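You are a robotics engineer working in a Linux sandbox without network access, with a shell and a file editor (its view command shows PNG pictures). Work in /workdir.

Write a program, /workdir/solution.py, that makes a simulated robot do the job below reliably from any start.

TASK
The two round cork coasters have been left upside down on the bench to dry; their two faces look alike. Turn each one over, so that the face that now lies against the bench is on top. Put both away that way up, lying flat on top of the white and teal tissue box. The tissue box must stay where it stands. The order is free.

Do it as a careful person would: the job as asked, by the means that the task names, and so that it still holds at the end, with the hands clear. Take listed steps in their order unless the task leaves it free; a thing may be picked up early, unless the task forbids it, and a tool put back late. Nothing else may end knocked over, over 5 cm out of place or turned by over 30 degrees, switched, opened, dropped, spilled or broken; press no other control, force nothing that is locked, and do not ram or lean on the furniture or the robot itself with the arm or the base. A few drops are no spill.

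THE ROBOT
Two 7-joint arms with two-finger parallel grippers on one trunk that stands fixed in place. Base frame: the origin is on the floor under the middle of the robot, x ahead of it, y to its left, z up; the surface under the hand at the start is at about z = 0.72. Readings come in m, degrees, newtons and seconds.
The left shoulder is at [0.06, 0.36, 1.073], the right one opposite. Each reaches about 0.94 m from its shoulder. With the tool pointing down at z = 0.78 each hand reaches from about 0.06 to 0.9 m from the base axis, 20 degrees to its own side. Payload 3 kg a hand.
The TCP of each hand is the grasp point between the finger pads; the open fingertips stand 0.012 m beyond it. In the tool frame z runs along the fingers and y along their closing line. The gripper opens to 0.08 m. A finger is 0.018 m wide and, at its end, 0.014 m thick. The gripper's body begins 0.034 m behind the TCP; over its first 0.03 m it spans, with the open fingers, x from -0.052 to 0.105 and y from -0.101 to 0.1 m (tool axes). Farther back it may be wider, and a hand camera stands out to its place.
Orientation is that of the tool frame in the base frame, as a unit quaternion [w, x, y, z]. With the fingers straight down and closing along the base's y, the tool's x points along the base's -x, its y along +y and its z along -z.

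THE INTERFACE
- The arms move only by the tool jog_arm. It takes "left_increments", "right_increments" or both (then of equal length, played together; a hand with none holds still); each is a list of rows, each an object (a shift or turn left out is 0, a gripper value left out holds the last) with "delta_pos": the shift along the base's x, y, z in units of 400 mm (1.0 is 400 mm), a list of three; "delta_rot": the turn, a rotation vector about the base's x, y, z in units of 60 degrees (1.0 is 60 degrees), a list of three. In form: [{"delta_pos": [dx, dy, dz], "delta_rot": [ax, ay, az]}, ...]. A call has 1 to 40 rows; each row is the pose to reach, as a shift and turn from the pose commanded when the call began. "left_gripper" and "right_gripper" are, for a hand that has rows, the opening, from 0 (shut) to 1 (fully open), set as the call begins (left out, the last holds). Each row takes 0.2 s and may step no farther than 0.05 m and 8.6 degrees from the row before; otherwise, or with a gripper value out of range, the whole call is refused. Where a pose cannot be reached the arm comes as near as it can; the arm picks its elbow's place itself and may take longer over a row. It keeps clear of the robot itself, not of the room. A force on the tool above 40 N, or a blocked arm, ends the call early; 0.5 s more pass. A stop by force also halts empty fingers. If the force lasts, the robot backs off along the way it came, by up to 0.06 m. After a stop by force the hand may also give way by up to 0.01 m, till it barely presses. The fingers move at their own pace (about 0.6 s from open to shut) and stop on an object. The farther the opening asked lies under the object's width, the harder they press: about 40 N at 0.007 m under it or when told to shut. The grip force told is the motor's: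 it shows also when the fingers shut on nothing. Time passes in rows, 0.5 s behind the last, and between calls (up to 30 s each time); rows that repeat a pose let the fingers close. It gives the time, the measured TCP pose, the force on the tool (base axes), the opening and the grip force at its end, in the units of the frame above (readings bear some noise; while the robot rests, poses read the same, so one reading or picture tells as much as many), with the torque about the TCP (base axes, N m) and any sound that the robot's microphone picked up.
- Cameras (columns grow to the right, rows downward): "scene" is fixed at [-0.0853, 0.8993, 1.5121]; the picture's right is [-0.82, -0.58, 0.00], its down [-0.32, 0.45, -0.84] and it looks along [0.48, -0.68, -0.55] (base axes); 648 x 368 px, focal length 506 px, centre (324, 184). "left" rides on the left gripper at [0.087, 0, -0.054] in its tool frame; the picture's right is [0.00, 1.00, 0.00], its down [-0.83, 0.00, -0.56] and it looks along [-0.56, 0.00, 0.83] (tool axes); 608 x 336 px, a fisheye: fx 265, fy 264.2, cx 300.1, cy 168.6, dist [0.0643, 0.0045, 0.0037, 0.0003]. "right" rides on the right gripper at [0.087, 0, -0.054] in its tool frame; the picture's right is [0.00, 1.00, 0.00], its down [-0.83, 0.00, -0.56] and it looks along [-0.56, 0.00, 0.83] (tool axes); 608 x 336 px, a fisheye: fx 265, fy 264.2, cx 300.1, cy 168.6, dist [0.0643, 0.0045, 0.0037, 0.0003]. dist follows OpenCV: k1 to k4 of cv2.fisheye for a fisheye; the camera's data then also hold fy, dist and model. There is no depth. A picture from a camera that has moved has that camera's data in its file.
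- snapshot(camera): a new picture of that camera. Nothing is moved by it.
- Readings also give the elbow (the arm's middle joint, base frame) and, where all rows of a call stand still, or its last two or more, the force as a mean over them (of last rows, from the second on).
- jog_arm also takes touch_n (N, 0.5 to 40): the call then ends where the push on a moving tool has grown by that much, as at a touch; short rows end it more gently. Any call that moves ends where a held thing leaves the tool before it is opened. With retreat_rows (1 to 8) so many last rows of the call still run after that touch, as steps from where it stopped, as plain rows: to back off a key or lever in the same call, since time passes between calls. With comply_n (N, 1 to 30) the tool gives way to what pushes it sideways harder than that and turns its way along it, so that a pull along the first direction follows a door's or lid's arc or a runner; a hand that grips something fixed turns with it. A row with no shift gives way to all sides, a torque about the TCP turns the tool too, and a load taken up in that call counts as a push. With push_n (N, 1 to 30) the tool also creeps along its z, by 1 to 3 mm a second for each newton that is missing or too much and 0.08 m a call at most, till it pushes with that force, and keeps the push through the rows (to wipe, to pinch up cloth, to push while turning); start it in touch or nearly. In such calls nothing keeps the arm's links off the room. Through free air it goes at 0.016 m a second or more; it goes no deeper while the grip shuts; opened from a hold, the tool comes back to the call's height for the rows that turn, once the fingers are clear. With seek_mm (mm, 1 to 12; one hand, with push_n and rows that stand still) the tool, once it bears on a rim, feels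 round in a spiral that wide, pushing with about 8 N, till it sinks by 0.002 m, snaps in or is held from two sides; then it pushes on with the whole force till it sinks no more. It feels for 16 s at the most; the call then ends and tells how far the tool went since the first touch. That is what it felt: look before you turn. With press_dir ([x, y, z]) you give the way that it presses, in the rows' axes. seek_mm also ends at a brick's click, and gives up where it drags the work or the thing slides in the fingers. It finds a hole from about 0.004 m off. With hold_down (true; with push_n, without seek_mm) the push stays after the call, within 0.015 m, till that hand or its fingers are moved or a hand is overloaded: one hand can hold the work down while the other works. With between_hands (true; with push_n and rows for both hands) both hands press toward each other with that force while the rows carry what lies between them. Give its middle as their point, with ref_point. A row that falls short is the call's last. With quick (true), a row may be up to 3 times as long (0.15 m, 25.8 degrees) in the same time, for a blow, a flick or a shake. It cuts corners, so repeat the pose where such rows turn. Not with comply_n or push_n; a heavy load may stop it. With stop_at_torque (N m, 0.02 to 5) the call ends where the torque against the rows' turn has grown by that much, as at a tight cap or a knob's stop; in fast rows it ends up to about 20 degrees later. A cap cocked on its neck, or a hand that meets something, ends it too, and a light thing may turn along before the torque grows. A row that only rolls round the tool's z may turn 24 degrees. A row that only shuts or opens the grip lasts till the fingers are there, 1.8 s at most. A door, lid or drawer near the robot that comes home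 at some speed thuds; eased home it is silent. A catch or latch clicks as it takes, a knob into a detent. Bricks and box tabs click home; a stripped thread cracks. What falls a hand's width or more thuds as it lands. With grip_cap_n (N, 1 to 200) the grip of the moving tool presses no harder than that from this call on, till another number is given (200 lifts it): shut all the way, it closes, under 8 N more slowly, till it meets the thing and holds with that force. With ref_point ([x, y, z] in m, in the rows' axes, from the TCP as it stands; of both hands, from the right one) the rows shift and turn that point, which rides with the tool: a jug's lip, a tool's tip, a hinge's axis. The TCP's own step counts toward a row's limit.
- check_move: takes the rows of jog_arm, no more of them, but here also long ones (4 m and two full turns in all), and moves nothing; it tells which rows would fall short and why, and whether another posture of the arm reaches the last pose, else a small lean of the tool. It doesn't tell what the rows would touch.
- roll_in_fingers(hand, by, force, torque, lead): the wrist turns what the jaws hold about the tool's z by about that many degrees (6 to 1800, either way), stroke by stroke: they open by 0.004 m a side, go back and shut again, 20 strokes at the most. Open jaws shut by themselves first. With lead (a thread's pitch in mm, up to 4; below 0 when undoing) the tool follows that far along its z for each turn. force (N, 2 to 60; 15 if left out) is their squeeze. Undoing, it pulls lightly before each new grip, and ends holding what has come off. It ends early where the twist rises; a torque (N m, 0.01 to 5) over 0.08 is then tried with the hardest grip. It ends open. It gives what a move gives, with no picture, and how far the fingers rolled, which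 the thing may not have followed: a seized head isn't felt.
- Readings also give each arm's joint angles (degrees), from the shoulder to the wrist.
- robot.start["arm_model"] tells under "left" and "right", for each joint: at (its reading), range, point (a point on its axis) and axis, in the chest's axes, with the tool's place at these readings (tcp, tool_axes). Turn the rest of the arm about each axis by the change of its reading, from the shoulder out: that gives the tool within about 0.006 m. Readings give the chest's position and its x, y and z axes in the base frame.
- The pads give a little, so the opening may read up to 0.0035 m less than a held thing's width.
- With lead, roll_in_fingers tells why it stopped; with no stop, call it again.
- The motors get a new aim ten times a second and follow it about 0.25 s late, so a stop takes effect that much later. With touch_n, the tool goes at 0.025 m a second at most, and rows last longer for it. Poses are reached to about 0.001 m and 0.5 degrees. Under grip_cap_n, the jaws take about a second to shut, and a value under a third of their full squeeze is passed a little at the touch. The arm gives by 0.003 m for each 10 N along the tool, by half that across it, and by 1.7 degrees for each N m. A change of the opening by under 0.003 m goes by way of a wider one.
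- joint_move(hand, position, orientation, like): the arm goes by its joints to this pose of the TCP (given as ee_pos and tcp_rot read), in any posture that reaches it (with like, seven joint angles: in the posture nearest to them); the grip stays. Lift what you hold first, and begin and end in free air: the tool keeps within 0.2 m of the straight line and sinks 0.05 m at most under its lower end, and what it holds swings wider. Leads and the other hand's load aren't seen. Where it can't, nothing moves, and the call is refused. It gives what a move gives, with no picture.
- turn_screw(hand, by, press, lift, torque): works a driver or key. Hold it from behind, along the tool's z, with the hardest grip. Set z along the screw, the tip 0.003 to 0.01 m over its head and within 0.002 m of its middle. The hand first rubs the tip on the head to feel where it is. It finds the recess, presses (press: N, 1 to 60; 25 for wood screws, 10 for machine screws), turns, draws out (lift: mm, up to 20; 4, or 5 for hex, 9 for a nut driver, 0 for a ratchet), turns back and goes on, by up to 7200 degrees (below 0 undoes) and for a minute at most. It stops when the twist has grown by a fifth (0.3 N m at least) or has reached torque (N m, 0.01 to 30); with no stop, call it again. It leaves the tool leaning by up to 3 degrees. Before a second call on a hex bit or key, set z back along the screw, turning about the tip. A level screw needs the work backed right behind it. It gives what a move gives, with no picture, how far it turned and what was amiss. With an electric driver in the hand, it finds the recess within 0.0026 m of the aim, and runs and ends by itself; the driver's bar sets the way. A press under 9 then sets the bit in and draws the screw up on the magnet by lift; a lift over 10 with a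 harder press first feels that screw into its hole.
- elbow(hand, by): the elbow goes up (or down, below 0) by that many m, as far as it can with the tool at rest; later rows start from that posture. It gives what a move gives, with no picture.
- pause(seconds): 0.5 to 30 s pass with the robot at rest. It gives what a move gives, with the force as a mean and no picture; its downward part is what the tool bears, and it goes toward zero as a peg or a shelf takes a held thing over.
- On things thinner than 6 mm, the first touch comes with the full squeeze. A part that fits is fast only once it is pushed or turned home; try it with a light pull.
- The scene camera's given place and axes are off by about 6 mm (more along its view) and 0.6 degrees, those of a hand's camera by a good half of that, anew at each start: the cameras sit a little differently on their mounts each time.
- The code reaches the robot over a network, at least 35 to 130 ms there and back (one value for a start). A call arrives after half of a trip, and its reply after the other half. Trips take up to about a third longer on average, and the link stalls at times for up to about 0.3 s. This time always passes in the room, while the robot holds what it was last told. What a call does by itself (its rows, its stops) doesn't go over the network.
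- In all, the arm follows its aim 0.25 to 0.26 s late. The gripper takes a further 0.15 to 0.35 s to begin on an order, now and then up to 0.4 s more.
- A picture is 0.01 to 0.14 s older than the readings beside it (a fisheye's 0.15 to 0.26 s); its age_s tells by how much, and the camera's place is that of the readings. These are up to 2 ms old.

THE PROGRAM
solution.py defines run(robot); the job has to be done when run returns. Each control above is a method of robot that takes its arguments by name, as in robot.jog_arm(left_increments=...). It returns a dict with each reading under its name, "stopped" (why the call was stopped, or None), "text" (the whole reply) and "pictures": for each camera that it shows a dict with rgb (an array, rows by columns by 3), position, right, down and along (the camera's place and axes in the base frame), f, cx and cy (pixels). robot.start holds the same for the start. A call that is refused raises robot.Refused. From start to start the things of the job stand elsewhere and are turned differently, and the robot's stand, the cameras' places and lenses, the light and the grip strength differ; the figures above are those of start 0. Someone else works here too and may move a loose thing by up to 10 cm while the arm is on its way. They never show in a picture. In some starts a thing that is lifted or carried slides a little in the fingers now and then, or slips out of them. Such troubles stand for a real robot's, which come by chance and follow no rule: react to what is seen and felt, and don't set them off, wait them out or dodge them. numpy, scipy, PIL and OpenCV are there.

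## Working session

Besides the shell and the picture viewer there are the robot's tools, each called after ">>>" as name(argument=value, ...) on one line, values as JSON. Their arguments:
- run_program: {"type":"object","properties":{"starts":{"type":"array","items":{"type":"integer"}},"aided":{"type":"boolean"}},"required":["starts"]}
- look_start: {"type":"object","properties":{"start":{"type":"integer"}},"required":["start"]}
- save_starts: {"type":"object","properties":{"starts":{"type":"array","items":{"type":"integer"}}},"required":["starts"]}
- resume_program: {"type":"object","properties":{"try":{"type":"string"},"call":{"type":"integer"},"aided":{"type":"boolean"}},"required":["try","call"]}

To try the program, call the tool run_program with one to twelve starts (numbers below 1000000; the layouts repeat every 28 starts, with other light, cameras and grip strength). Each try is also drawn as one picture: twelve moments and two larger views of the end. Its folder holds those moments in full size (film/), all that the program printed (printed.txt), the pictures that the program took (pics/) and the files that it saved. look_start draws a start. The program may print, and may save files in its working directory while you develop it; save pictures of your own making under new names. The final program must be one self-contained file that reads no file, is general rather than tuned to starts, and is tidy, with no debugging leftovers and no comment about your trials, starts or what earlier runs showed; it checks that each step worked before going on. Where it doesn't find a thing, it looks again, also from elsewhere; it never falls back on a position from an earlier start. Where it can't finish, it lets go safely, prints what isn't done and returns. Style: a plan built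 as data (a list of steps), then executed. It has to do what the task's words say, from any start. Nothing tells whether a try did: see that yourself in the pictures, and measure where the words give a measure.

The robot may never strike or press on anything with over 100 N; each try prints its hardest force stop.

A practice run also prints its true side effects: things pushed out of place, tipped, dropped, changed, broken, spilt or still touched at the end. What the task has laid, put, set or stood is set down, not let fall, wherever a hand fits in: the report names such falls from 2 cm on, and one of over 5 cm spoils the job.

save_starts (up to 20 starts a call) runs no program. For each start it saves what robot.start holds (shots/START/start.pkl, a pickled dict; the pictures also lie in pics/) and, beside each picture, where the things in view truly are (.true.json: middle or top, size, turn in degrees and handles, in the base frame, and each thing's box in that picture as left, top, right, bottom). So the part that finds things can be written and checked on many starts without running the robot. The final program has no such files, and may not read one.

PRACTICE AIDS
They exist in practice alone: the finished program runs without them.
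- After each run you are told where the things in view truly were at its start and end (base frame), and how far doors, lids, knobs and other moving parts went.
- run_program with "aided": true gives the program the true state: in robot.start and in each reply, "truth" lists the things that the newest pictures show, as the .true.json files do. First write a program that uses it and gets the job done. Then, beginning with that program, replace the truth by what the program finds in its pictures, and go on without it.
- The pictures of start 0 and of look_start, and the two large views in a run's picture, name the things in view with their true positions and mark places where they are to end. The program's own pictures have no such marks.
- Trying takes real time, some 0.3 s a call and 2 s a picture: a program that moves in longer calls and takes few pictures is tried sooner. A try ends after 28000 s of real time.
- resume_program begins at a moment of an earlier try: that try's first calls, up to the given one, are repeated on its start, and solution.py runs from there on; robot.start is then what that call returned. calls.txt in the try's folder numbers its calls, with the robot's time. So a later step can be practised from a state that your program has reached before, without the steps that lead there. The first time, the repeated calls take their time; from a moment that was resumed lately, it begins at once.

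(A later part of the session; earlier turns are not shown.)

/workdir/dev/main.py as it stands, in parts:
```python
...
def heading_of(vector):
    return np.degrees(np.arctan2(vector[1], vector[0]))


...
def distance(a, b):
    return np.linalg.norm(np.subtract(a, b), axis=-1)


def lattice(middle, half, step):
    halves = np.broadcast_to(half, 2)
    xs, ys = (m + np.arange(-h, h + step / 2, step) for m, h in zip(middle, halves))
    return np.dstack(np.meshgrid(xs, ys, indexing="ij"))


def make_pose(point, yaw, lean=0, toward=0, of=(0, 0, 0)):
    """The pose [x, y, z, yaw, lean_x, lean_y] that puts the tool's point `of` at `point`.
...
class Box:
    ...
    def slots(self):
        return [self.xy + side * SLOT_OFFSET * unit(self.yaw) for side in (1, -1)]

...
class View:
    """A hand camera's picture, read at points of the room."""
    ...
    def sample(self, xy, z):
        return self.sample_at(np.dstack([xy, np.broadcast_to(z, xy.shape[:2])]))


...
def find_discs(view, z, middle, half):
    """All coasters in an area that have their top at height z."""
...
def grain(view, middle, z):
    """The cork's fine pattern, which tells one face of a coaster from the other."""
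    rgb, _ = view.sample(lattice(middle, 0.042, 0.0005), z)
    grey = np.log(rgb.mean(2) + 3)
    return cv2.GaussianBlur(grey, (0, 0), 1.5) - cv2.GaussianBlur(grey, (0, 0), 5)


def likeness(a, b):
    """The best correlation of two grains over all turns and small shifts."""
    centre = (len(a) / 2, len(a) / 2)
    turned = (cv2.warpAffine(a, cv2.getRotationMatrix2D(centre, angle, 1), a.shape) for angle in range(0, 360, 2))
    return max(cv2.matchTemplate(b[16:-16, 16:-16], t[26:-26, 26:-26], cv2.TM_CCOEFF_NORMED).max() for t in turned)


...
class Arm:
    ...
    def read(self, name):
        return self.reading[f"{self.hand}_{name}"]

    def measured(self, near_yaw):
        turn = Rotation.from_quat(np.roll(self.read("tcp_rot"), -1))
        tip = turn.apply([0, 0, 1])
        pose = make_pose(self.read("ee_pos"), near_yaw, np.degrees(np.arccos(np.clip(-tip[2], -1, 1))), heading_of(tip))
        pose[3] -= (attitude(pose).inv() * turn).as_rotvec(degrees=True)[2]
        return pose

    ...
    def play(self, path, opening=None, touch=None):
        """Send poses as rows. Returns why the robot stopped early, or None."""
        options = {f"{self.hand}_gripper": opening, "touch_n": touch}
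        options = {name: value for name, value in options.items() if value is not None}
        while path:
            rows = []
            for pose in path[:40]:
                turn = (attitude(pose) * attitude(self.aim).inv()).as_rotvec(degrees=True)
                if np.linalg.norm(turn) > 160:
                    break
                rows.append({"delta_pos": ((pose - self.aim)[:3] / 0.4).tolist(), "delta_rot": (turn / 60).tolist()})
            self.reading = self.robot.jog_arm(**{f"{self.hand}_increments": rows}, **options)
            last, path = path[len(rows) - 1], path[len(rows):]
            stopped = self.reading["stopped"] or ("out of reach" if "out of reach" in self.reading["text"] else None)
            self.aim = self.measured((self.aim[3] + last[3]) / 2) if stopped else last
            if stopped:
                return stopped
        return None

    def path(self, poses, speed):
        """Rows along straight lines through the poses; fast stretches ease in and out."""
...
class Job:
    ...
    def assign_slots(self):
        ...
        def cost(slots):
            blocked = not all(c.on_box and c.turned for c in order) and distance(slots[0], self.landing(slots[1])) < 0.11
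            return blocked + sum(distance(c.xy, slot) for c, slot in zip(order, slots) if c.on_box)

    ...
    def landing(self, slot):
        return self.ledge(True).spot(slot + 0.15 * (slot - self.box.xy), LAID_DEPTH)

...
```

```bash
cd /workdir; sed -n 660,1000p dev/main.py; cat dev/tail.py; cat dev/mk.sh
```

```text
    def feel_bench(self):
        """Touch a bare part of the bench to learn its height."""
        arm = self.use("right")
        discs = find_discs(arm.view(), self.bench + THICK, self.edge.point + (0.15, 0), (0.25, 0.35))
        spots = [self.edge.spot(np.array([self.edge.point[0], y]), 0.1) for y in (-0.1, -0.2, -0.3)]
        spot = max(spots, key=lambda s: min((distance(s, disc.xy) for disc in discs), default=0))
        above = make_pose((*spot, self.bench + 0.015), 0, of=(0, 0, FINGERTIP))
        self.travel(arm, shifted(above, z=0.02), opening=0.2)
        if not arm.feel(above, 0.01, 3) and not arm.feel(shifted(above, z=-0.035), 0.002, 2):
            raise Setback("the bench was not felt")
        self.bench = self.edge.z = arm.aim[2] - FINGERTIP
        self.bench_felt = True
        arm.go(shifted(arm.aim, z=0.03))

    def calibrate(self, arm, views, sightings, z):
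        """Correct the camera's mount from one thing seen twice, the hand twisted in between."""
        (first, second), (a, b) = views, sightings
        twist = (second.axes.T @ first.axes)[:2, :2]
        off = np.linalg.solve(twist - np.eye(2), a.xy - b.xy)
        lift = (first.place[2] - z) * (2 / (a.scale + b.scale) - 1)
        slant = (a.xy - first.place[:2]) / (first.place[2] - z)
        error = np.array([*(off - lift * slant), lift])
        if np.linalg.norm(error) > 0.02:
            raise Setback("two pictures of one thing disagree")
        arm.camera_shift = arm.camera_shift + first.axes @ error
        arm.calibrated = True

    def find_box(self):
        arm, top = self.arms["left"], self.bench + BOX_HEIGHT
        for near in self.box_guesses():
            view = self.look_at_box(near)
            seen = fit_box(view, top, near)
            if seen.share < 0.5 or abs(seen.scale - 1) > 0.05:
                continue
            if not arm.calibrated:
                yaws = (-90, 0)
                views = [self.look_at_box(seen.xy, yaw) for yaw in yaws]
                self.calibrate(arm, views, [fit_box(v, top, seen.xy) for v in views], top)
                view = View(views[1].picture, arm.camera_shift)
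                seen = fit_box(view, top, seen.xy)
            self.box, self.box_view = Box(seen.xy, seen.yaw, top), view
            return
        raise Setback("the tissue box is not in sight")

    def box_guesses(self):
        if self.box:
            yield self.box.xy
        for hand, xy, height, back in BOX_VIEWS:
            near = find_teal(self.look_from(hand, xy, height, back), self.bench + BOX_HEIGHT, xy, (0.3, 0.4))
            if near is not None:
                yield near

    def find_coasters(self):
        discs = find_discs(self.box_view, self.box.top + THICK, self.box.xy, 0.2)
        self.coasters = [Coaster(disc.xy, True) for disc in discs if self.box.outside(disc.xy) < 0][:2]
        for hand, xy, height, back in BENCH_VIEWS:
            if len(self.coasters) == 2:
                return
            view = self.look_from(hand, xy, height, back)
            for disc in find_discs(view, self.bench + THICK, np.add(xy, (0.08, 0)), (0.3, 0.35)):
                lies_on_bench = self.box.outside(disc.xy) > 0.03 and self.edge.depth(disc.xy) > -0.01
                if lies_on_bench and len(self.coasters) < 2:
                    if all(c.on_box or distance(c.xy, disc.xy) > 0.025 for c in self.coasters):
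                        self.coasters.append(Coaster(disc.xy, False))
        if len(self.coasters) < 2 and not self.first_faces:
            raise Setback("the two coasters are not both in sight")

    def check_faces(self):
        """Look at each coaster closely and tell by its grain whether it is turned over."""
        arm = self.arms["right"]
        if not arm.calibrated:
            nearest = min(self.coasters, key=lambda c: c.xy[1])
            z = self.surface(nearest) + THICK
            views = [self.look_at_coaster(nearest, yaw) for yaw in (90, 0)]
            sightings = [fit_disc(view, nearest.xy, z) for view in views]
            if not all(sightings):
                raise Setback("a coaster is no longer where it was")
            self.calibrate(arm, views, sightings, z)
        faces = []
        for coaster in sorted(self.coasters, key=lambda c: -c.xy[1]):
            faces.append(grain(self.sight(coaster), coaster.xy, self.surface(coaster) + THICK))
            if self.first_faces:
                coaster.turned = max(likeness(first, faces[-1]) for first in self.first_faces) < 0.5
        self.first_faces = self.first_faces or faces

    # ---- work steps

    def sight(self, coaster):
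        """Measure a coaster's place from close by."""
        view = self.look_at_coaster(coaster)
        discs = find_discs(view, self.surface(coaster) + THICK, coaster.xy, 0.19)
        discs.sort(key=lambda disc: distance(disc.xy, coaster.xy))
        if not discs or distance(discs[0].xy, coaster.xy) > 0.03:
            raise Setback("a coaster is not where it should be")
        if any(all(distance(disc.xy, c.xy) > 0.03 for c in self.others(coaster)) for disc in discs[1:]):
            raise Setback("the other coaster has been moved")
        coaster.xy = discs[0].xy
        return view

    def confirm(self, arm, coaster):
        """Make sure, with the hand about to touch it, that a coaster has stayed in its place."""
        disc = fit_disc(arm.view(), coaster.xy, self.surface(coaster) + THICK)
        if not disc or disc.share < 0.2 or distance(disc.xy, coaster.xy) > 0.015:
            raise Setback("a coaster has been moved")

    def confirm_box(self, view):
        """Call for a new survey if the box looks moved; after that, the survey has the last word."""
        if not self.box_doubted and same_print(self.box_view, view, self.box) < 0.3:
            self.box_doubted = True
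            raise Setback("the tissue box is not where it was")

    def bring_near_ledge(self, coaster):
        """Slide a coaster on the bench into a free lane, and measure the edge there."""
        if coaster.on_box:
            return
        self.slide(coaster, self.waiting_place(coaster), 0.016)
        view = self.look_from("right", self.edge.spot(coaster.xy, 0.04), 0.2, 25)
        edge = find_edge(view, self.bench, self.edge.spot(coaster.xy, 0), (0.025, 0.15))
        if edge is None:
            self.edge = None
            raise Setback("the bench's edge is not where it seemed")
        self.edge = edge

    def bring_over_ledge(self, coaster):
        self.slide(coaster, self.ledge(coaster.on_box).spot(coaster.xy, PINCH_DEPTH), 0.005)

    def slide(self, coaster, target, tolerance):
        """Push a coaster to a place on its surface, looking at it after each push."""
        for _ in range(8):
            if distance(coaster.xy, target) < tolerance:
                return
            push = self.choose_push(coaster, target)
            if push is None:
                raise Setback("there is no room to push a coaster")
            self.push(coaster, push)
            self.sight(coaster)
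        raise Setback("a coaster does not get to its place")

    def choose_push(self, coaster, target):
        """A push straight to the target, else the first of two, else one that gets nearer."""
        direct = self.plan_push(coaster, coaster.xy, target)
        if direct:
            return direct
        stops = [coaster.xy + length * unit(h) for length in (0.03, 0.06, 0.11) for h in range(0, 360, 15)]
        stops.sort(key=lambda stop: distance(stop, coaster.xy) + distance(stop, target))
        firsts = []
        for first in filter(None, (self.plan_push(coaster, coaster.xy, stop) for stop in stops)):
            if self.plan_push(coaster, first.goal, target):
                return first
            firsts.append(first)
        return min(firsts, key=lambda push: distance(push.goal, target), default=None)

    def plan_push(self, coaster, origin, goal):
        """The handiest way to push a coaster along a line without touching anything else.

        Two spread fingers centre the coaster between them. Shut fingers, with the hand
        lengthwise, need less room at the sides.
        """
        if not self.way_is_free(coaster, origin, goal):
            return None
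        heading = heading_of(goal - origin)
        spread = [(0.6, 0.0523, side, lean, 180) for lean in (0, 10, 20, 30) for side in (180, 0)]
        shut = [(0, 0.064, side, lean, 90) for lean in (0, 14, -14) for side in (90, -90)]
        hands = ("left", "right") if coaster.on_box else ("right", "left")
        for stances, hand in product((spread, shut), hands):
            for (opening, standoff, side, lean, toward), wind in product(stances, (0, -360, 360)):
                z = self.surface(coaster) + SKIM + 0.003 + 0.009 * abs(np.sin(np.radians(lean)))
                z += THICK * self.lies_on_other(coaster, origin)
                end = make_pose((*(goal - standoff * unit(heading)), z), heading + side + wind, lean,
                                heading + toward, of=(0, 0, FINGERTIP - 0.003))
                push = Push(hand, opening, shifted(end, origin - goal - RUN_UP * unit(heading)), end, goal)
                if self.hand_fits(coaster, push):
                    return push
        return None

    def lies_on_other(self, coaster, xy):
        return any(distance(xy, c.xy) < 2 * RADIUS - 0.004 for c in self.others(coaster))

    def way_is_free(self, coaster, origin, goal):
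        """Whether a coaster keeps clear of edges and neighbours, or at least gets no nearer."""
        way = np.linspace(origin, goal, 20)
        rooms = [distance(way, c.xy) - 2 * RADIUS - 0.004 for c in self.others(coaster)]
        if coaster.on_box:
            rooms += [-self.box.outside(way) - 0.012]
        else:
            rooms += [self.box.outside(way) - RADIUS - 0.008, self.edge.depth(way) - 0.012]
        return all(room.min() > min(room[0], 0) - 0.0005 for room in rooms)

    def hand_fits(self, coaster, push):
        arm, surface = self.arms[push.hand], self.surface(coaster)
        if not (arm.reaches(push.start) and arm.reaches(push.end)):
            return False
        if any(distance(push.start[:3], bad[:3]) < 0.015 and distance(push.start[3:], bad[3:]) < 25
               for bad in self.bad_starts):
            return False
        body, tips = (swept(part, push.start, push.end) for part in (HAND_BODY, fingers(push.opening)))
        low = tips[tips[:, 2] < surface + THICK + 0.001, :2]
        return (body[:, 2].min() > surface + 0.015 and self.box.clearance(body) > 0.01
                and (coaster.on_box or self.box.clearance(tips) > 0.006)
                and all((distance(low, c.xy) > RADIUS + 0.004).all() for c in self.others(coaster)))

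    def push(self, coaster, push):
        arm = self.use(push.hand)
        self.travel(arm, shifted(push.start, z=0.03), push.opening)
        self.confirm(arm, coaster)
        self.bad_starts.append(push.start)
        arm.go(push.start, speed=0.015, touch=4)
        self.confirm(arm, coaster)
        arm.go(push.end, speed=0.025, touch=5)
        self.bad_starts.pop()
        back = shifted(push.end, 0.005 * unit(heading_of(push.start - push.end)), 0.001)
        arm.go(back, shifted(back, z=0.012), speed=0.03)
        coaster.xy = push.goal

    def pinch(self, coaster):
        """Take the overhanging rim between the fingers; the lower one tips the coaster up."""
        arm, ledge = self.use("left"), self.ledge(coaster.on_box)
        ahead = unit(ledge.approach)
        tcp = coaster.xy - 0.02 * ahead
        tcp = tcp - max(0, ledge.depth(tcp) + ledge.finger_room()) * ahead
        pose = side_pose((*tcp, ledge.z + 0.0337), ledge.approach, camera_left=coaster.turned)
        self.travel(arm, shifted(pose, -0.045 * ahead, 0.06), opening=1)
        arm.go(shifted(pose, -0.045 * ahead), speed=0.08)
        self.confirm(arm, coaster)
        arm.go(pose, speed=0.02, touch=4)
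        self.confirm(arm, coaster)
        arm.grip(0)
        self.pinched = coaster
        self.check_hold()

    def check_hold(self):
        if not self.arms["left"].holds_coaster():
            raise Setback("there is no coaster in the fingers")

    def lift(self, coaster):
        """Raise the coaster, bringing it in over the surface at once."""
        arm = self.arms["left"]
        ahead = unit(self.ledge(coaster.on_box).approach)
        arm.go(shifted(arm.aim, 0.028 * ahead, 0.015), shifted(arm.aim, 0.04 * ahead, 0.06),
               shifted(arm.aim, 0.08 * ahead, 0.075), speed=0.08)
        self.check_hold()

    def turn_over(self, coaster):
        arm = self.arms["left"]
        arm.go(arm.aim + [0, 0, 0, 180, 0, 0])
        self.check_hold()
        coaster.turned = True

    def lay_on_box(self, coaster, slot):
        coaster.xy = self.lay(self.ledge(True), self.landing(slot))
        coaster.on_box = True

    def lay(self, ledge, near):
        """Set the held coaster's far rim down inside a ledge and let the lower finger lower it.

        Returns where the coaster should then lie.
        """
        arm = self.arms["left"]
        pose, _ = self.lay_pose(ledge, near, HELD)
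        self.travel(arm, shifted(pose, z=0.045))
        if ledge is not self.edge:
            self.confirm_box(arm.view())
        arm.feel(shifted(pose, z=0.008), 0.02, 3)
        self.check_hold()
        pose, middle = self.lay_pose(ledge, near, held_middle(arm.view(), arm.aim))
        arm.go(shifted(pose, z=0.008), speed=0.03)
        arm.feel(pose, 0.008, 2)
        self.check_hold()
        for opening in (0.3, 0.6, 1):
            arm.play([arm.aim] * 2, opening)
        self.back_out(arm)
        return middle - DRAG * unit(ledge.approach)

    def lay_pose(self, ledge, near, held):
        """The pose at which a held coaster's far rim meets the surface, and the xy of its middle."""
        aim = self.arms["left"].aim
        pose = side_pose((0, 0, 0), ledge.approach, camera_left=aim[3] - heading_of(aim[4:]) > -180)
        middle = attitude(pose).apply(held)
        pose[:2] = ledge.spot(near - middle[:2], -ledge.finger_room())
        pose[2] = ledge.z + RADIUS * np.cos(np.radians(SIDE_LEAN)) + THICK / 2 + 0.001 - middle[2]
        return pose, pose[:2] + middle[:2]

    def back_out(self, arm):
        """Draw open fingers away from an overhanging coaster."""
        lower = shifted(arm.aim, z=-0.006)
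        arm.attempt(lower, shifted(lower, -0.045 * unit(heading_of(lower[4:]))), speed=0.04)

    def clear_hands(self):
        """Put down what the left hand holds, or draw it away from a ledge, and park both hands."""
        left = self.arms["left"]
        if is_sideways(left.aim) and left.holds_coaster():
            self.lay(self.edge, self.free_lane(self.pinched))
        elif is_sideways(left.aim) and left.read("grip_width") > 0.07:
            self.back_out(left)
        for hand in sorted(self.arms, key=lambda name: self.arms[name].aim[2]):
            self.park(hand)


def execute(plan):
    for step, *arguments in plan:
        step(*arguments)


def run(robot):
    job = Job(robot)
    undone = "the scene could not be surveyed"
    for _ in range(ROUNDS):
        try:
            execute(job.survey_plan())
            plan = job.work_plan()
            if not plan:
                missing = 2 - len(job.coasters)
                undone = f"{missing} coaster(s) not found on the bench or the box" if missing else None
                break
            undone = "the coasters are not both seen lying turned over on the box"
            execute(plan)
        except (Setback, robot.Refused) as reason:
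            print(f"Setback: {reason}.")
    try:
        job.clear_hands()
    except (Setback, robot.Refused) as reason:
        print(f"The hands could not be parked: {reason}.")
    print(f"Not done: {undone}." if undone else "Both coasters lie turned over on the tissue box.")


# ================= development only =================
import pickle, time as _time
_log = open('log.txt', 'w'); _data = []; _joints = []; _state = {'truth': {}, 't': 0, 'n': 0}
np.set_printoptions(precision=4, suppress=True, linewidth=220)
def L(*a): print(f"[{_state['n']:3d} {_state['t']:6.1f}]", *a, file=_log, flush=True)
def _tr(): return [(t['centre'], t['tilt']) for t in _state.get('last', []) if t['name'] == 'coaster']
def _near(xy, name='coaster'):
    c = [t for t in _state.get('last', []) if t['name'] == name]
    if not c: return None
    t = min(c, key=lambda t: distance(t['centre'][:2], xy)); return t
def _err(xy, name='coaster'):
    t = _near(xy, name); return None if t is None else np.round((np.array(xy) - t['centre'][:2]) * 1000, 1)
class Proxy:
    def __init__(s, r): s.r = r; s.start = r.start; s.Refused = r.Refused
    def __getattr__(s, n):
        def f(**k):
            o = getattr(s.r, n)(**k); _state['n'] += 1; _state['t'] = o.get('time', _state['t'])
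            if 'truth' in o: _state['last'] = o['truth']
            if n == 'jog_arm': _joints.append((_state['n'], o['left_joint angles'], o['right_joint angles']))
            extra = [l for l in o['text'].split('\n') if not l.startswith(('left_', 'right_', 'time', 'chest', 'left joints', 'right joints', 'stops so'))]
            if n == 'jog_arm':
                h = 'left' if 'left_increments' in k else 'right'
                L('   jog', h, len(k[h + '_increments']), o[h + '_ee_pos'], 'w', o[h + '_grip_width'], 'F', o[h + '_wrist_force'], 'q', np.round(o[h + '_joint angles']).astype(int).tolist(), '!!' + str(extra) if extra else '')
            if n == 'joint_move': L('   jog', k['hand'], 'JM', o[k['hand'] + '_ee_pos'], np.round(o[k['hand'] + '_joint angles']).astype(int).tolist(), '!!' + str(extra) if extra else '')
            return o
        return f
def _wrap(name, show):
    old = globals()[name]
    def new(*a):
        t0 = _time.process_time(); r = old(*a); L('  ', name, show(a, r), f'cpu {_time.process_time() - t0:.1f}'); return r
    globals()[name] = new
def _s(d, name='coaster'): return None if d is None else f'{d.xy} sc {d.scale:.3f} sh {d.share:.2f} err {_err(d.xy, name)}'
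_wrap('find_discs', lambda a, r: [_s(d) for d in r])
_wrap('fit_box', lambda a, r: (_s(r, 'tissue box'), round(r.yaw, 1), (_near(r.xy, 'tissue box') or {}).get('yaw')))
_wrap('find_edge', lambda a, r: (r, [t['handles'][0][0] + 0.013 for t in _state.get('last', []) if 'handles' in t][:1]))
_wrap('same_print', lambda a, r: round(float(r), 2))
_wrap('likeness', lambda a, r: round(float(r), 2))
def _held(a, r):
    t = _near(a[1][:2]); true = None if t is None else attitude(a[1]).inv().apply(np.array(t['centre']) - a[1][:3])
    return r, 'true', true
_wrap('held_middle', _held)
_view = Arm.view
def _v(s):
    v = _view(s); import inspect
    _data.append(dict(n=_state['n'], hand=s.hand, why=[f.function for f in inspect.stack()[1:5]], shift=s.camera_shift.copy(), aim=s.aim.copy(), meas=s.measured(s.aim[3]), truth=_state.get('last'))); return v
Arm.view = _v
_confirm = Job.confirm
def _c(s, arm, c, *t):
    old = fit_disc
    def spy(*a): r = old(*a); L('   confirm', _s(r), 'vs', c.xy); return r
    globals()['fit_disc'] = spy
    try: return _confirm(s, arm, c, *t)
    finally: globals()['fit_disc'] = old
Job.confirm = _c
_push = Job.push
def _p(s, c, p): L('  PUSH', p.hand, p.opening, c.xy, '->', p.goal, p.start[3:]); return _push(s, c, p)
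Job.push = _p
_cal = Job.calibrate
def _k(s, arm, *a): _cal(s, arm, *a); L('  CAL', arm.hand, arm.camera_shift * 1000, 'bench', s.bench)
Job.calibrate = _k
def execute(plan):
    for step, *arguments in plan:
        L('STEP', step.__name__, arguments)
        try: step(*arguments)
        except Exception as e: L('SETBACK', repr(e), _tr()); raise
        L('  truth', _tr())
ROUNDS = 5
_run = run
def run(robot):
    try: _run(Proxy(robot))
    finally: pickle.dump(_joints, open('joints.pkl', 'wb')); pickle.dump(_data, open('data.pkl', 'wb')); print('time', _state['t'], 'calls', _state['n'])
#!/bin/bash
cat /workdir/dev/main.py /workdir/dev/tail.py > /workdir/solution.py
```

```bash
cd /workdir; python -m pyflakes dev/main.py 2>&1 | head; python - <<'E'
import ast,re,collections
src=open('dev/main.py').read()
t=ast.parse(src)
names=collections.Counter(re.findall(r'[A-Za-z_][A-Za-z_0-9]*',src))
defs=[]
for n in ast.walk(t):
    if isinstance(n,(ast.FunctionDef,ast.ClassDef)): defs.append(n.name)
    if isinstance(n,ast.Name) and isinstance(n.ctx,ast.Store): defs.append(n.id)
    if isinstance(n,ast.Attribute) and isinstance(n.ctx,ast.Store): defs.append(n.attr)
    if isinstance(n,ast.arg): defs.append(n.arg)
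print('used once:',sorted({d for d in defs if names[d]<2}))
print('long:',[(i+1,len(l)) for i,l in enumerate(src.split('\n')) if len(l)>115])
E
ls runs | tail -15; cat dev/sm.py
```

```text
python3.13: No module named pyflakes
used once: ['run']
long: [(427, 120), (453, 117), (456, 117), (558, 121)]
015_start8
016_start4
017_start4
018_start29
018_start30
018_start31
018_start32
018_start33
018_start35
018_start43
018_start44
018_start45
018_start46
018_start48
018_start54
import sys,glob,re,os,ast,numpy as np
for d in sorted(glob.glob('/workdir/runs/'+sys.argv[1])):
    if not os.path.exists(d+'/log.txt'): continue
    L=open(d+'/log.txt').read().split('\n'); step=None; out=[]; last=None; prev=None
    sp=[];lk=[];hm=[];cf=[]
    for l in L:
        if ' STEP ' in l: step=l.split('STEP ')[1].split()[0]
        if '  truth ' in l: prev=last=l.split('truth ')[1]
        if 'SETBACK' in l: out.append(f"\n     {l[:12]} {step}: {l.split('Setback(')[-1][:75]} before {prev} after {l[l.rfind(') [')+2:]}")
        m=re.search(r'same_print (\S+)',l); sp+= [float(m[1])] if m else []
        m=re.search(r'likeness (\S+)',l); lk+= [float(m[1])] if m else []
        if 'held_middle' in l:
            n=[float(x) for x in re.findall(r'-?\d+\.\d*(?:e-?\d+)?',l.split('held_middle')[1].split('cpu')[0])]
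            hm.append(tuple(int(round(x*1000)) for x in ([n[0],n[3],n[5]] if len(n)>3 else n[:1])))
        m=re.search(r'confirm .* sh (\S+) err \[ *(\S+) +(\S+?) *\]',l)
        if m: cf.append((float(m[1]),np.hypot(float(m[2]),float(m[3]))))
    print(os.path.basename(d),'tilts',re.findall(r'\], (\d+)\)',last or ''),'print',sp,'like',max([x for x in lk if x<0.5],default=None),min([x for x in lk if x>=0.5],default=None),'held',hm,'confirm',*( (min(c[0] for c in cf),round(max(c[1] for c in cf),1)) if cf else ()),*out)
```

```bash
cd /workdir; python - <<'E'
p='dev/main.py'; s=open(p).read()
def rep(a,b):
    global s
    assert s.count(a)==1,a
    s=s.replace(a,b)
rep('''        pose = make_pose(self.read("ee_pos"), near_yaw, np.degrees(np.arccos(np.clip(-tip[2], -1, 1))), heading_of(tip))
''','''        lean = np.degrees(np.arccos(np.clip(-tip[2], -1, 1)))
        pose = make_pose(self.read("ee_pos"), near_yaw, lean, heading_of(tip))
''')
rep('''                rows.append({"delta_pos": ((pose - self.aim)[:3] / 0.4).tolist(), "delta_rot": (turn / 60).tolist()})
''','''                shift = (pose - self.aim)[:3]
                rows.append({"delta_pos": (shift / 0.4).tolist(), "delta_rot": (turn / 60).tolist()})
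''')
rep('''            stopped = self.reading["stopped"] or ("out of reach" if "out of reach" in self.reading["text"] else None)
''','''            stopped = self.reading["stopped"]
            if not stopped and "out of reach" in self.reading["text"]:
                stopped = "out of reach"
''')
rep('''            blocked = not all(c.on_box and c.turned for c in order) and distance(slots[0], self.landing(slots[1])) < 0.11
''','''            more_to_come = not all(c.on_box and c.turned for c in order)
            blocked = more_to_come and distance(slots[0], self.landing(slots[1])) < 0.11
''')
open(p,'w').write(s)
E
cp dev/main.py solution.py; python -c "import solution"; md5sum solution.py; cp solution.py dev/v1.py
```

```text
87e70c6fe981e8b6fbd94c975590a52e  solution.py
```

>>> run_program(starts=[100,101,102,103,104,105,106,107,108,109,110,111])

```text
start 100: the program ran to its end; ended at 380 s after 160 calls; force stops 0; side effects: none; picture: runs/019_start100/film.png
truly, at the start (base frame, m): coaster middle [0.637, -0.009, 0.723], turned -90.0 degrees; tissue box middle [0.561, 0.393, 0.756], turned -175.0 degrees; coaster middle [0.632, -0.13, 0.723], turned -90.0 degrees; room key middle [0.815, -0.25, 0.721], turned -90.0 degrees; left bench drawer middle [0.644, 0.198, 0.593], slid to 0.0 (shut 0.0, open 0.36)
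truly, at the end (base frame, m): coaster middle [0.503, 0.39, 0.795], turned -171.0 degrees; tissue box middle [0.561, 0.393, 0.756], turned -175.0 degrees; coaster middle [0.616, 0.399, 0.795], turned -176.0 degrees; room key middle [0.815, -0.25, 0.721], turned -90.0 degrees; left white pillow middle [0.925, 0.561, 0.792]
truly, parts that move: left bench drawer slides from 0 (shut) to 360 (open) mm: 0 at the start, 0 to 0 on the way, 0 at the end; right bench drawer slides from 0 (shut) to 360 (open) mm: 0 at the start, 0 to 0 on the way, 0 at the end
Setback: a coaster has been moved.
Both coasters lie turned over on the tissue box.

start 101: the program ran to its end; ended at 341 s after 144 calls; force stops 0; side effects: none; picture: runs/019_start101/film.png
truly, at the start (base frame, m): coaster middle [0.637, -0.009, 0.723], turned -90.0 degrees; tissue box middle [0.536, 0.266, 0.756], turned -168.0 degrees; coaster middle [0.632, -0.13, 0.723], turned -90.0 degrees; room key middle [0.815, -0.25, 0.721], turned -90.0 degrees; coiled ivory cable small plug middle [0.893, -0.035, 0.732], turned -177.0 degrees; coiled ivory cable middle [0.917, -0.018, 0.727]; coiled ivory cable wide plug middle [0.936, -0.027, 0.735], turned -162.0 degrees; front left coiled white cable wide plug middle [0.901, 0.05, 0.735], turned 25.0 degrees; clear organiser box middle [0.947, -0.02, 0.733], turned -90.0 degrees
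truly, at the end (base frame, m): coaster middle [0.48, 0.256, 0.795], turned -166.0 degrees; tissue box middle [0.536, 0.266, 0.756], turned -168.0 degrees; coaster middle [0.591, 0.279, 0.795], turned -171.0 degrees; room key middle [0.815, -0.25, 0.721], turned -90.0 degrees; left white pillow middle [0.926, 0.561, 0.792]
truly, parts that move: right bench drawer slides from 0 (shut) to 360 (open) mm: 0 at the start, 0 to 0 on the way, 0 at the end; left bench drawer slides from 0 (shut) to 360 (open) mm: 0 at the start, 0 to 0 on the way, 0 at the end; organiser box lid turns from 0 (shut) to 200 (open) degrees: 188.4 at the start, 188.4 to 188.4 on the way, 188.4 at the end
Both coasters lie turned over on the tissue box.

start 102: the program ran to its end; ended at 436 s after 177 calls; force stops 0; side effects: none; picture: runs/019_start102/film.png
truly, at the start (base frame, m): coaster middle [0.687, -0.009, 0.723], turned -90.0 degrees; tissue box middle [0.591, 0.208, 0.756], turned 24.0 degrees; coaster middle [0.682, -0.13, 0.723], turned -90.0 degrees; room key middle [0.865, -0.25, 0.721], turned -90.0 degrees; right bench drawer middle [0.694, -0.399, 0.593], slid to 0.0 (shut 0.0, open 0.36); left bench drawer middle [0.694, 0.198, 0.593], slid to 0.0 (shut 0.0, open 0.36)
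truly, at the end (base frame, m): coaster middle [0.541, 0.186, 0.795], turned 116.0 degrees; tissue box middle [0.591, 0.208, 0.756], turned 24.0 degrees; coaster middle [0.642, 0.232, 0.795], turned 59.0 degrees
truly, parts that move: right bench drawer slides from 0 (shut) to 360 (open) mm: 0 at the start, 0 to 0 on the way, 0 at the end; left bench drawer slides from 0 (shut) to 360 (open) mm: 0 at the start, 0 to 0 on the way, 0 at the end
Setback: the left arm was stopped (stopped in row 16 (left hand): the held thing left the tool; the commanded pose is now the measured one).
Both coasters lie turned over on the tissue box.

start 103: the program ran to its end; ended at 346 s after 144 calls; force stops 0; side effects: none; picture: runs/019_start103/film.png
truly, at the start (base frame, m): coaster middle [0.637, -0.009, 0.723], turned -90.0 degrees; tissue box middle [0.549, 0.397, 0.756], turned 129.0 degrees; coaster middle [0.632, -0.13, 0.723], turned -90.0 degrees; room key middle [0.815, -0.25, 0.721], turned -90.0 degrees; left bench drawer middle [0.644, 0.198, 0.593], slid to 0.0 (shut 0.0, open 0.36); coiled ivory cable small plug middle [0.893, -0.035, 0.732], turned -177.0 degrees; left white pillow middle [0.926, 0.561, 0.792]; right bench drawer middle [0.644, -0.399, 0.593], slid to 0.0 (shut 0.0, open 0.36)
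truly, at the end (base frame, m): coaster middle [0.584, 0.353, 0.795], turned -146.0 degrees; tissue box middle [0.549, 0.397, 0.756], turned 129.0 degrees; coaster middle [0.512, 0.44, 0.795], turned -141.0 degrees; left white pillow middle [0.926, 0.561, 0.792]; room key middle [0.815, -0.25, 0.721], turned -90.0 degrees
truly, parts that move: left bench drawer slides from 0 (shut) to 360 (open) mm: 0 at the start, 0 to 0 on the way, 0 at the end; right bench drawer slides from 0 (shut) to 360 (open) mm: 0 at the start, 0 to 0 on the way, 0 at the end
Both coasters lie turned over on the tissue box.

start 104: the program ran to its end; ended at 379 s after 159 calls; force stops 0; side effects: none; picture: runs/019_start104/film.png
truly, at the start (base frame, m): coaster middle [0.687, 0.041, 0.723], turned -90.0 degrees; tissue box middle [0.632, 0.317, 0.756], turned 124.0 degrees; coaster middle [0.682, -0.08, 0.723], turned -90.0 degrees; room key middle [0.865, -0.2, 0.721], turned -90.0 degrees; coiled ivory cable small plug middle [0.943, 0.015, 0.732], turned -177.0 degrees
truly, at the end (base frame, m): coaster middle [0.663, 0.271, 0.795], turned 123.0 degrees; tissue box middle [0.632, 0.317, 0.756], turned 124.0 degrees; coaster middle [0.6, 0.363, 0.795], turned 126.0 degrees
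truly, parts that move: right bench drawer slides from 0 (shut) to 360 (open) mm: 0 at the start, 0 to 0 on the way, 0 at the end; left bench drawer slides from 0 (shut) to 360 (open) mm: 0 at the start, 0 to 0 on the way, 0 at the end; organiser box lid turns from 0 (shut) to 200 (open) degrees: 188.4 at the start, 188.4 to 188.4 on the way, 188.4 at the end
Setback: a coaster has been moved.
Both coasters lie turned over on the tissue box.

start 105: the program ran to its end; ended at 372 s after 154 calls; force stops 0; side effects: none; picture: runs/019_start105/film.png
truly, at the start (base frame, m): coaster middle [0.687, -0.009, 0.723], turned -90.0 degrees; tissue box middle [0.607, 0.158, 0.756], turned -166.0 degrees; coaster middle [0.682, -0.13, 0.723], turned -90.0 degrees; left bench drawer middle [0.694, 0.198, 0.593], slid to 0.0 (shut 0.0, open 0.36); room key middle [0.865, -0.25, 0.721], turned -90.0 degrees
truly, at the end (base frame, m): coaster middle [0.554, 0.145, 0.795], turned 104.0 degrees; tissue box middle [0.607, 0.158, 0.756], turned -166.0 degrees; coaster middle [0.663, 0.172, 0.795], turned 102.0 degrees
truly, parts that move: left bench drawer slides from 0 (shut) to 360 (open) mm: 0 at the start, 0 to 0 on the way, 0 at the end; right bench drawer slides from 0 (shut) to 360 (open) mm: 0 at the start, 0 to 0 on the way, 0 at the end
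Both coasters lie turned over on the tissue box.

start 106: the program ran to its end; ended at 498 s after 208 calls; force stops 0; side effects: none; picture: runs/019_start106/film.png
truly, at the start (base frame, m): coaster middle [0.637, 0.041, 0.723], turned -90.0 degrees; tissue box middle [0.544, 0.234, 0.756], turned 174.0 degrees; coaster middle [0.632, -0.08, 0.723], turned -90.0 degrees; room key middle [0.815, -0.2, 0.721], turned -90.0 degrees; left bench drawer middle [0.644, 0.248, 0.593], slid to 0.0 (shut 0.0, open 0.36); right bench drawer middle [0.644, -0.349, 0.593], slid to 0.0 (shut 0.0, open 0.36); coiled ivory cable small plug middle [0.893, 0.015, 0.732], turned -177.0 degrees
truly, at the end (base frame, m): coaster middle [0.598, 0.228, 0.795], turned 169.0 degrees; tissue box middle [0.544, 0.234, 0.756], turned 174.0 degrees; coaster middle [0.488, 0.239, 0.795], turned 147.0 degrees
truly, parts that move: left bench drawer slides from 0 (shut) to 360 (open) mm: 0 at the start, 0 to 0 on the way, 0 at the end; right bench drawer slides from 0 (shut) to 360 (open) mm: 0 at the start, 0 to 0 on the way, 0 at the end
Setback: a coaster has been moved.
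Setback: the left arm was stopped (stopped in row 22 (left hand): the held thing left the tool; the commanded pose is now the measured one).
Both coasters lie turned over on the tissue box.

start 107: the program ran to its end; ended at 353 s after 142 calls; force stops 0; side effects: none; picture: runs/019_start107/film.png
truly, at the start (base frame, m): coaster middle [0.587, -0.009, 0.723], turned -90.0 degrees; tissue box middle [0.443, 0.395, 0.756], turned 74.0 degrees; coaster middle [0.582, -0.13, 0.723], turned -90.0 degrees; room key middle [0.765, -0.25, 0.721], turned -90.0 degrees; coiled ivory cable small plug middle [0.843, -0.034, 0.732], turned -177.0 degrees; coiled ivory cable middle [0.867, -0.018, 0.727]; coiled ivory cable wide plug middle [0.886, -0.027, 0.735], turned -162.0 degrees; front left coiled white cable wide plug middle [0.851, 0.05, 0.735], turned 25.0 degrees; clear organiser box middle [0.897, -0.02, 0.733], turned -90.0 degrees; back middle coiled white cable wide plug middle [0.915, -0.019, 0.734], turned 30.0 degrees; front left coiled white cable middle [0.869, 0.045, 0.727]; front left coiled white cable small plug middle [0.88, 0.066, 0.733], turned 40.0 degrees; back middle coiled white cable middle [0.932, -0.023, 0.727]; back middle coiled white cable small plug middle [0.936, 0.001, 0.735], turned 52.0 degrees; back left coiled white cable wide plug middle [0.926, 0.029, 0.734], turned 119.0 degrees; back left coiled white cable small plug middle [0.912, 0.057, 0.735], turned 137.0 degrees
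truly, at the end (base frame, m): coaster middle [0.427, 0.34, 0.795], turned 164.0 degrees; tissue box middle [0.443, 0.395, 0.756], turned 74.0 degrees; coaster middle [0.457, 0.447, 0.795], turned 164.0 degrees; left white pillow middle [0.875, 0.561, 0.792]; room key middle [0.765, -0.25, 0.721], turned -90.0 degrees
truly, parts that move: right bench drawer slides from 0 (shut) to 360 (open) mm: 0 at the start, 0 to 0 on the way, 0 at the end; left bench drawer slides from 0 (shut) to 360 (open) mm: 0 at the start, 0 to 0 on the way, 0 at the end
Both coasters lie turned over on the tissue box.

start 108: the program ran to its end; ended at 355 s after 148 calls; force stops 0; side effects: none; picture: runs/019_start108/film.png
truly, at the start (base frame, m): coaster middle [0.637, 0.041, 0.723], turned -90.0 degrees; tissue box middle [0.533, 0.336, 0.756], turned -106.0 degrees; coaster middle [0.632, -0.08, 0.723], turned -90.0 degrees; room key middle [0.815, -0.2, 0.721], turned -90.0 degrees; coiled ivory cable small plug middle [0.893, 0.015, 0.732], turned -177.0 degrees; left bench drawer middle [0.644, 0.248, 0.593], slid to 0.0 (shut 0.0, open 0.36); coiled ivory cable middle [0.917, 0.032, 0.727]; coiled ivory cable wide plug middle [0.936, 0.023, 0.735], turned -162.0 degrees
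truly, at the end (base frame, m): coaster middle [0.517, 0.282, 0.795], turned 161.0 degrees; tissue box middle [0.533, 0.336, 0.756], turned -106.0 degrees; coaster middle [0.548, 0.391, 0.795], turned 162.0 degrees
truly, parts that move: left bench drawer slides from 0 (shut) to 360 (open) mm: 0 at the start, 0 to 0 on the way, 0 at the end; right bench drawer slides from 0 (shut) to 360 (open) mm: 0 at the start, 0 to 0 on the way, 0 at the end
Setback: a coaster has been moved.
Both coasters lie turned over on the tissue box.

start 109: the program ran to its end; ended at 400 s after 168 calls; force stops 0; side effects: none; picture: runs/019_start109/film.png
truly, at the start (base frame, m): coaster middle [0.587, -0.009, 0.723], turned -90.0 degrees; tissue box middle [0.482, 0.178, 0.756], turned -159.0 degrees; coaster middle [0.582, -0.13, 0.723], turned -90.0 degrees; room key middle [0.765, -0.25, 0.721], turned -90.0 degrees; left bench drawer middle [0.594, 0.198, 0.593], slid to 0.0 (shut 0.0, open 0.36); coiled ivory cable small plug middle [0.843, -0.034, 0.732], turned -177.0 degrees; coiled ivory cable middle [0.867, -0.018, 0.727]; coiled ivory cable wide plug middle [0.886, -0.027, 0.735], turned -162.0 degrees; front left coiled white cable wide plug middle [0.851, 0.05, 0.735], turned 25.0 degrees; clear organiser box middle [0.897, -0.02, 0.733], turned -90.0 degrees; right bench drawer middle [0.594, -0.399, 0.593], slid to 0.0 (shut 0.0, open 0.36)
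truly, at the end (base frame, m): coaster middle [0.431, 0.16, 0.795], turned -156.0 degrees; tissue box middle [0.482, 0.178, 0.756], turned -159.0 degrees; coaster middle [0.535, 0.199, 0.795], turned -161.0 degrees; left white pillow middle [0.875, 0.561, 0.792]
truly, parts that move: left bench drawer slides from 0 (shut) to 360 (open) mm: 0 at the start, 0 to 0 on the way, 0 at the end; right bench drawer slides from 0 (shut) to 360 (open) mm: 0 at the start, 0 to 0 on the way, 0 at the end
Setback: a coaster has been moved.
Both coasters lie turned over on the tissue box.

start 110: the program ran to its end; ended at 359 s after 142 calls; force stops 0; side effects: none; picture: runs/019_start110/film.png
truly, at the start (base frame, m): coaster middle [0.637, -0.009, 0.723], turned -90.0 degrees; tissue box middle [0.549, 0.298, 0.756], turned -147.0 degrees; coaster middle [0.632, -0.13, 0.723], turned -90.0 degrees; room key middle [0.815, -0.25, 0.721], turned -90.0 degrees; left bench drawer middle [0.644, 0.198, 0.593], slid to 0.0 (shut 0.0, open 0.36)
truly, at the end (base frame, m): coaster middle [0.502, 0.268, 0.795], turned 122.0 degrees; tissue box middle [0.549, 0.298, 0.756], turned -147.0 degrees; coaster middle [0.597, 0.329, 0.795], turned 122.0 degrees; room key middle [0.815, -0.25, 0.721], turned -90.0 degrees; left white pillow middle [0.926, 0.561, 0.792]
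truly, parts that move: left bench drawer slides from 0 (shut) to 360 (open) mm: 0 at the start, 0 to 0 on the way, 0 at the end; right bench drawer slides from 0 (shut) to 360 (open) mm: 0 at the start, 0 to 0 on the way, 0 at the end; organiser box lid turns from 0 (shut) to 200 (open) degrees: 188.4 at the start, 188.4 to 188.4 on the way, 188.4 at the end
Both coasters lie turned over on the tissue box.

start 111: the program ran to its end; ended at 501 s after 210 calls; force stops 0; side effects: none; picture: runs/019_start111/film.png
truly, at the start (base frame, m): coaster middle [0.637, 0.041, 0.723], turned -90.0 degrees; tissue box middle [0.583, 0.393, 0.756], turned -89.0 degrees; coaster middle [0.632, -0.08, 0.723], turned -90.0 degrees; room key middle [0.815, -0.2, 0.721], turned -90.0 degrees; coiled ivory cable small plug middle [0.893, 0.016, 0.732], turned -177.0 degrees; left bench drawer middle [0.644, 0.248, 0.593], slid to 0.0 (shut 0.0, open 0.36); coiled ivory cable middle [0.917, 0.032, 0.727]; coiled ivory cable wide plug middle [0.936, 0.023, 0.735], turned -162.0 degrees; right bench drawer middle [0.644, -0.349, 0.593], slid to 0.0 (shut 0.0, open 0.36); clear organiser box middle [0.947, 0.03, 0.733], turned -90.0 degrees; back middle coiled white cable wide plug middle [0.965, 0.031, 0.734], turned 30.0 degrees
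truly, at the end (base frame, m): coaster middle [0.583, 0.336, 0.795], turned -180.0 degrees; tissue box middle [0.583, 0.393, 0.756], turned -89.0 degrees; coaster middle [0.581, 0.449, 0.795], turned 74.0 degrees
truly, parts that move: left bench drawer slides from 0 (shut) to 360 (open) mm: 0 at the start, 0 to 0 on the way, 0 at the end; right bench drawer slides from 0 (shut) to 360 (open) mm: 0 at the start, 0 to 0 on the way, 0 at the end
Setback: the left arm was stopped (stopped in row 13 (left hand): the held thing left the tool; the commanded pose is now the measured one).
Setback: the left arm was stopped (stopped in row 15 (left hand): the held thing left the tool; the commanded pose is now the measured one).
Both coasters lie turned over on the tissue box.
```

```bash
cd /workdir/runs/019_start111; ls; ls pics | head -20; ls pics | wc -l; ls film; tail -30 calls.txt
```

```text
calls.txt
film
film.png
pics
printed.txt
solution.py
000_left.json
000_left.png
000_right.json
000_right.png
000_scene.json
000_scene.png
005_right.json
005_right.png
006_right.json
006_right.png
017_left.json
017_left.png
019_left.json
019_left.png
022_left.json
022_left.png
024_left.json
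024_left.png
029_right.json
029_right.png
142
00_0s.png
01_31s.png
02_52s.png
03_79s.png
04_106s.png
05_141s.png
06_168s.png
07_223s.png
08_283s.png
09_353s.png
10_420s.png
11_501s.png
181 440.1 s jog_arm
182 448.6 s jog_arm
183 449.4 s jog_arm
184 449.4 s snapshot
185 452.4 s jog_arm
186 452.5 s snapshot
187 453.6 s jog_arm
188 455.6 s jog_arm
189 456.9 s jog_arm
190 458.3 s jog_arm
191 459.6 s jog_arm
192 461.9 s jog_arm
193 467.1 s jog_arm
194 467.1 s snapshot
195 472.9 s jog_arm
196 472.9 s snapshot
197 475.9 s jog_arm
198 475.9 s snapshot
199 478.9 s jog_arm
200 480.4 s jog_arm
201 486.0 s jog_arm
202 486.0 s snapshot
203 488.4 s joint_move
204 490.7 s jog_arm
205 490.8 s snapshot
206 493.4 s jog_arm
207 493.5 s snapshot
208 498.0 s jog_arm
209 498.1 s snapshot
210 501.3 s joint_move
```

View /workdir/runs/019_start111/film.png

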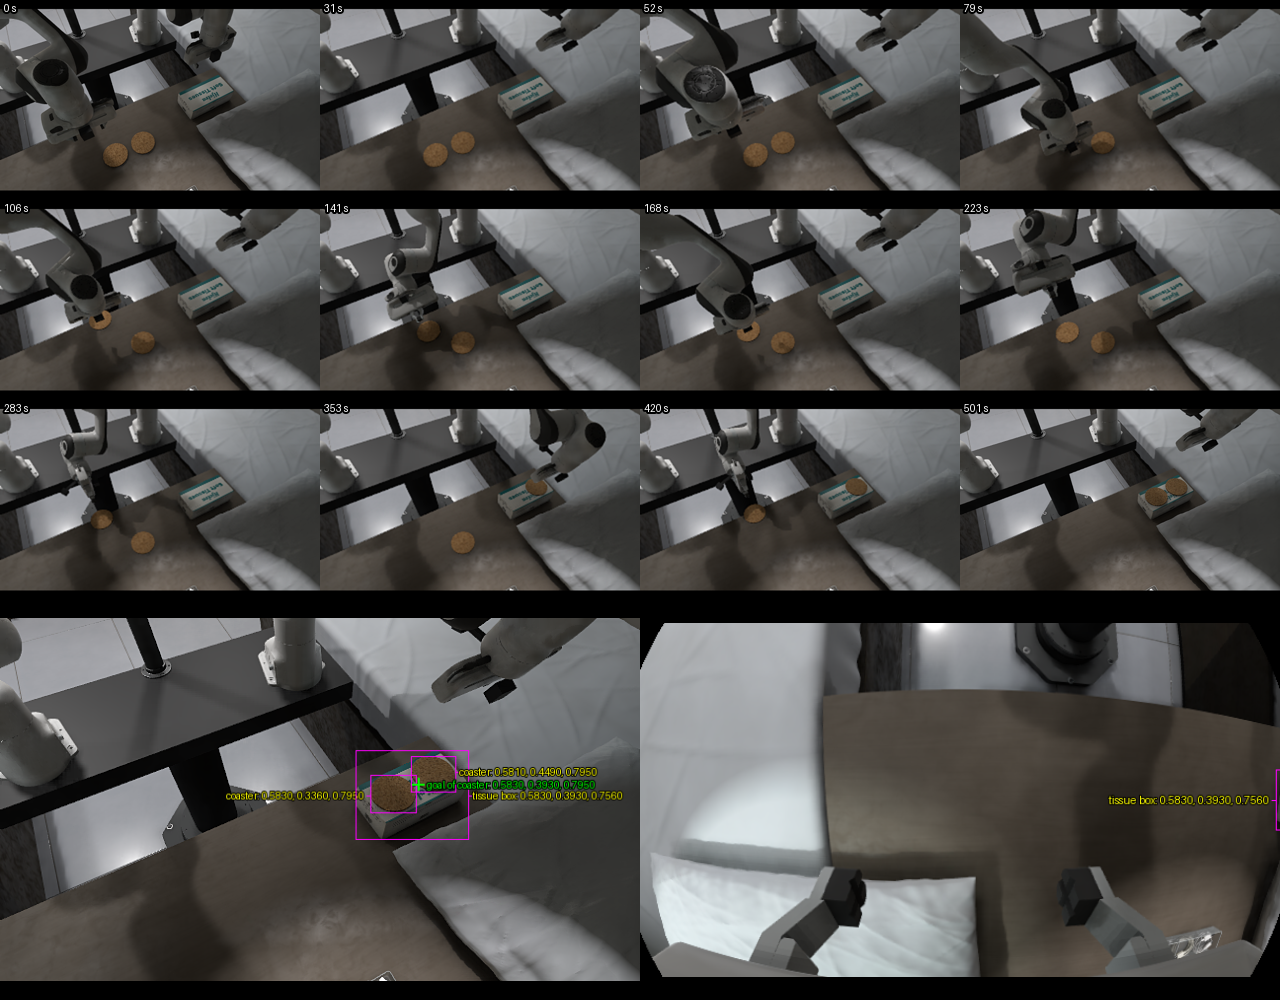

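```bash
cd /workdir; cat runs/019_start111/pics/209_left.json | head -40; cat > dev/faces.py <<'E'
"""Offline check of unaided runs: the grain on top at the start against the grain on top at the end."""
import sys,glob,os,json,re,numpy as np,cv2
sys.path.insert(0,'/workdir/dev')
import main as m
from PIL import Image
def load(p):
    d=json.load(open(p[:-4]+'.json')); d['rgb']=np.array(Image.open(p).convert('RGB')); return m.View(d,np.zeros(3))
def closeups(paths,z,zlo,zhi):
    out=[]
    for p in paths:
        v=load(p)
        if not zlo<v.place[2]<zhi: continue
        for d in m.find_discs(v,z,v.place[:2]+(0.03,0),0.2):
            if abs(d.scale-1)<0.05 and d.share>0.6: out.append((m.distance(d.xy,v.place[:2]+(0.03,0)),d.xy,v,p))
    return out
rows=[]
for run in sorted(glob.glob('/workdir/runs/'+sys.argv[1]),key=lambda s:int(s.split('start')[-1])):
    ps=[p for p in sorted(glob.glob(run+'/pics/*.png')) if 'scene' not in p and not os.path.basename(p).startswith('000')]
    def two(c):
        c=sorted(c,key=lambda t:t[0]); a=c[0]; b=next(t for t in c if m.distance(t[1],a[1])>0.08); return [a,b]
    first=two(closeups([p for p in ps if 'right' in p][:6],0.726,0.9,0.94))
    last=two(closeups(ps[-2:],0.798,0.97,1.02))
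    G=lambda t,z:m.grain(t[2],t[1],z)
    f=[G(t,0.726) for t in first]; l=[G(t,0.798) for t in last]
    same=[[round(float(m.likeness(a,b)),2) for a in f] for b in l]
    mir=[[round(float(m.likeness(a[::-1].copy(),b)),2) for a in f] for b in l]
    print(os.path.basename(run),'start-start',round(float(m.likeness(f[0],f[1])),2),'end-end',round(float(m.likeness(l[0],l[1])),2),'end vs start',same,'end vs mirrored start',mir,flush=True)
    tiles=[np.clip(t[2].sample(m.lattice(t[1],0.06,0.0006),z)[0],0,255).astype(np.uint8)[:200,:200] for t,z in zip(first+last,(0.726,0.726,0.798,0.798))]
    rows.append(np.hstack(tiles))
if len(rows)%2: rows.append(np.zeros_like(rows[0]))
h=len(rows)//2
Image.fromarray(np.hstack([np.vstack(rows[:h]),np.vstack(rows[h:])])).save('/workdir/view/faces.png')
E
python dev/faces.py '019_*'
```

```text
019_start100 start-start 0.99 end-end 0.94 end vs start [[0.14, 0.15], [0.15, 0.15]] end vs mirrored start [[0.15, 0.14], [0.16, 0.16]]
019_start101 start-start 0.99 end-end 0.98 end vs start [[0.17, 0.16], [0.16, 0.15]] end vs mirrored start [[0.15, 0.14], [0.15, 0.15]]
019_start102 start-start 0.98 end-end 0.94 end vs start [[0.17, 0.17], [0.17, 0.18]] end vs mirrored start [[0.19, 0.19], [0.15, 0.15]]
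019_start103 start-start 0.99 end-end 0.94 end vs start [[0.17, 0.17], [0.17, 0.17]] end vs mirrored start [[0.14, 0.14], [0.15, 0.15]]
019_start104 start-start 0.99 end-end 0.94 end vs start [[0.19, 0.19], [0.18, 0.19]] end vs mirrored start [[0.14, 0.14], [0.14, 0.14]]
019_start105 start-start 0.98 end-end 0.99 end vs start [[0.16, 0.16], [0.15, 0.16]] end vs mirrored start [[0.16, 0.16], [0.16, 0.16]]
019_start106 start-start 0.99 end-end 0.98 end vs start [[0.16, 0.16], [0.17, 0.18]] end vs mirrored start [[0.15, 0.15], [0.15, 0.15]]
019_start107 start-start 0.99 end-end 0.98 end vs start [[0.15, 0.15], [0.15, 0.15]] end vs mirrored start [[0.15, 0.15], [0.15, 0.15]]
019_start108 start-start 0.99 end-end 0.95 end vs start [[0.16, 0.15], [0.16, 0.15]] end vs mirrored start [[0.16, 0.15], [0.15, 0.16]]
019_start109 start-start 0.99 end-end 0.94 end vs start [[0.19, 0.19], [0.18, 0.19]] end vs mirrored start [[0.16, 0.17], [0.16, 0.16]]
019_start110 start-start 0.99 end-end 0.98 end vs start [[0.17, 0.17], [0.17, 0.17]] end vs mirrored start [[0.15, 0.15], [0.15, 0.15]]
019_start111 start-start 0.99 end-end 0.94 end vs start [[0.17, 0.17], [0.16, 0.16]] end vs mirrored start [[0.15, 0.15], [0.16, 0.17]]cat: runs/019_start111/pics/209_left.json: No such file or directory
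```

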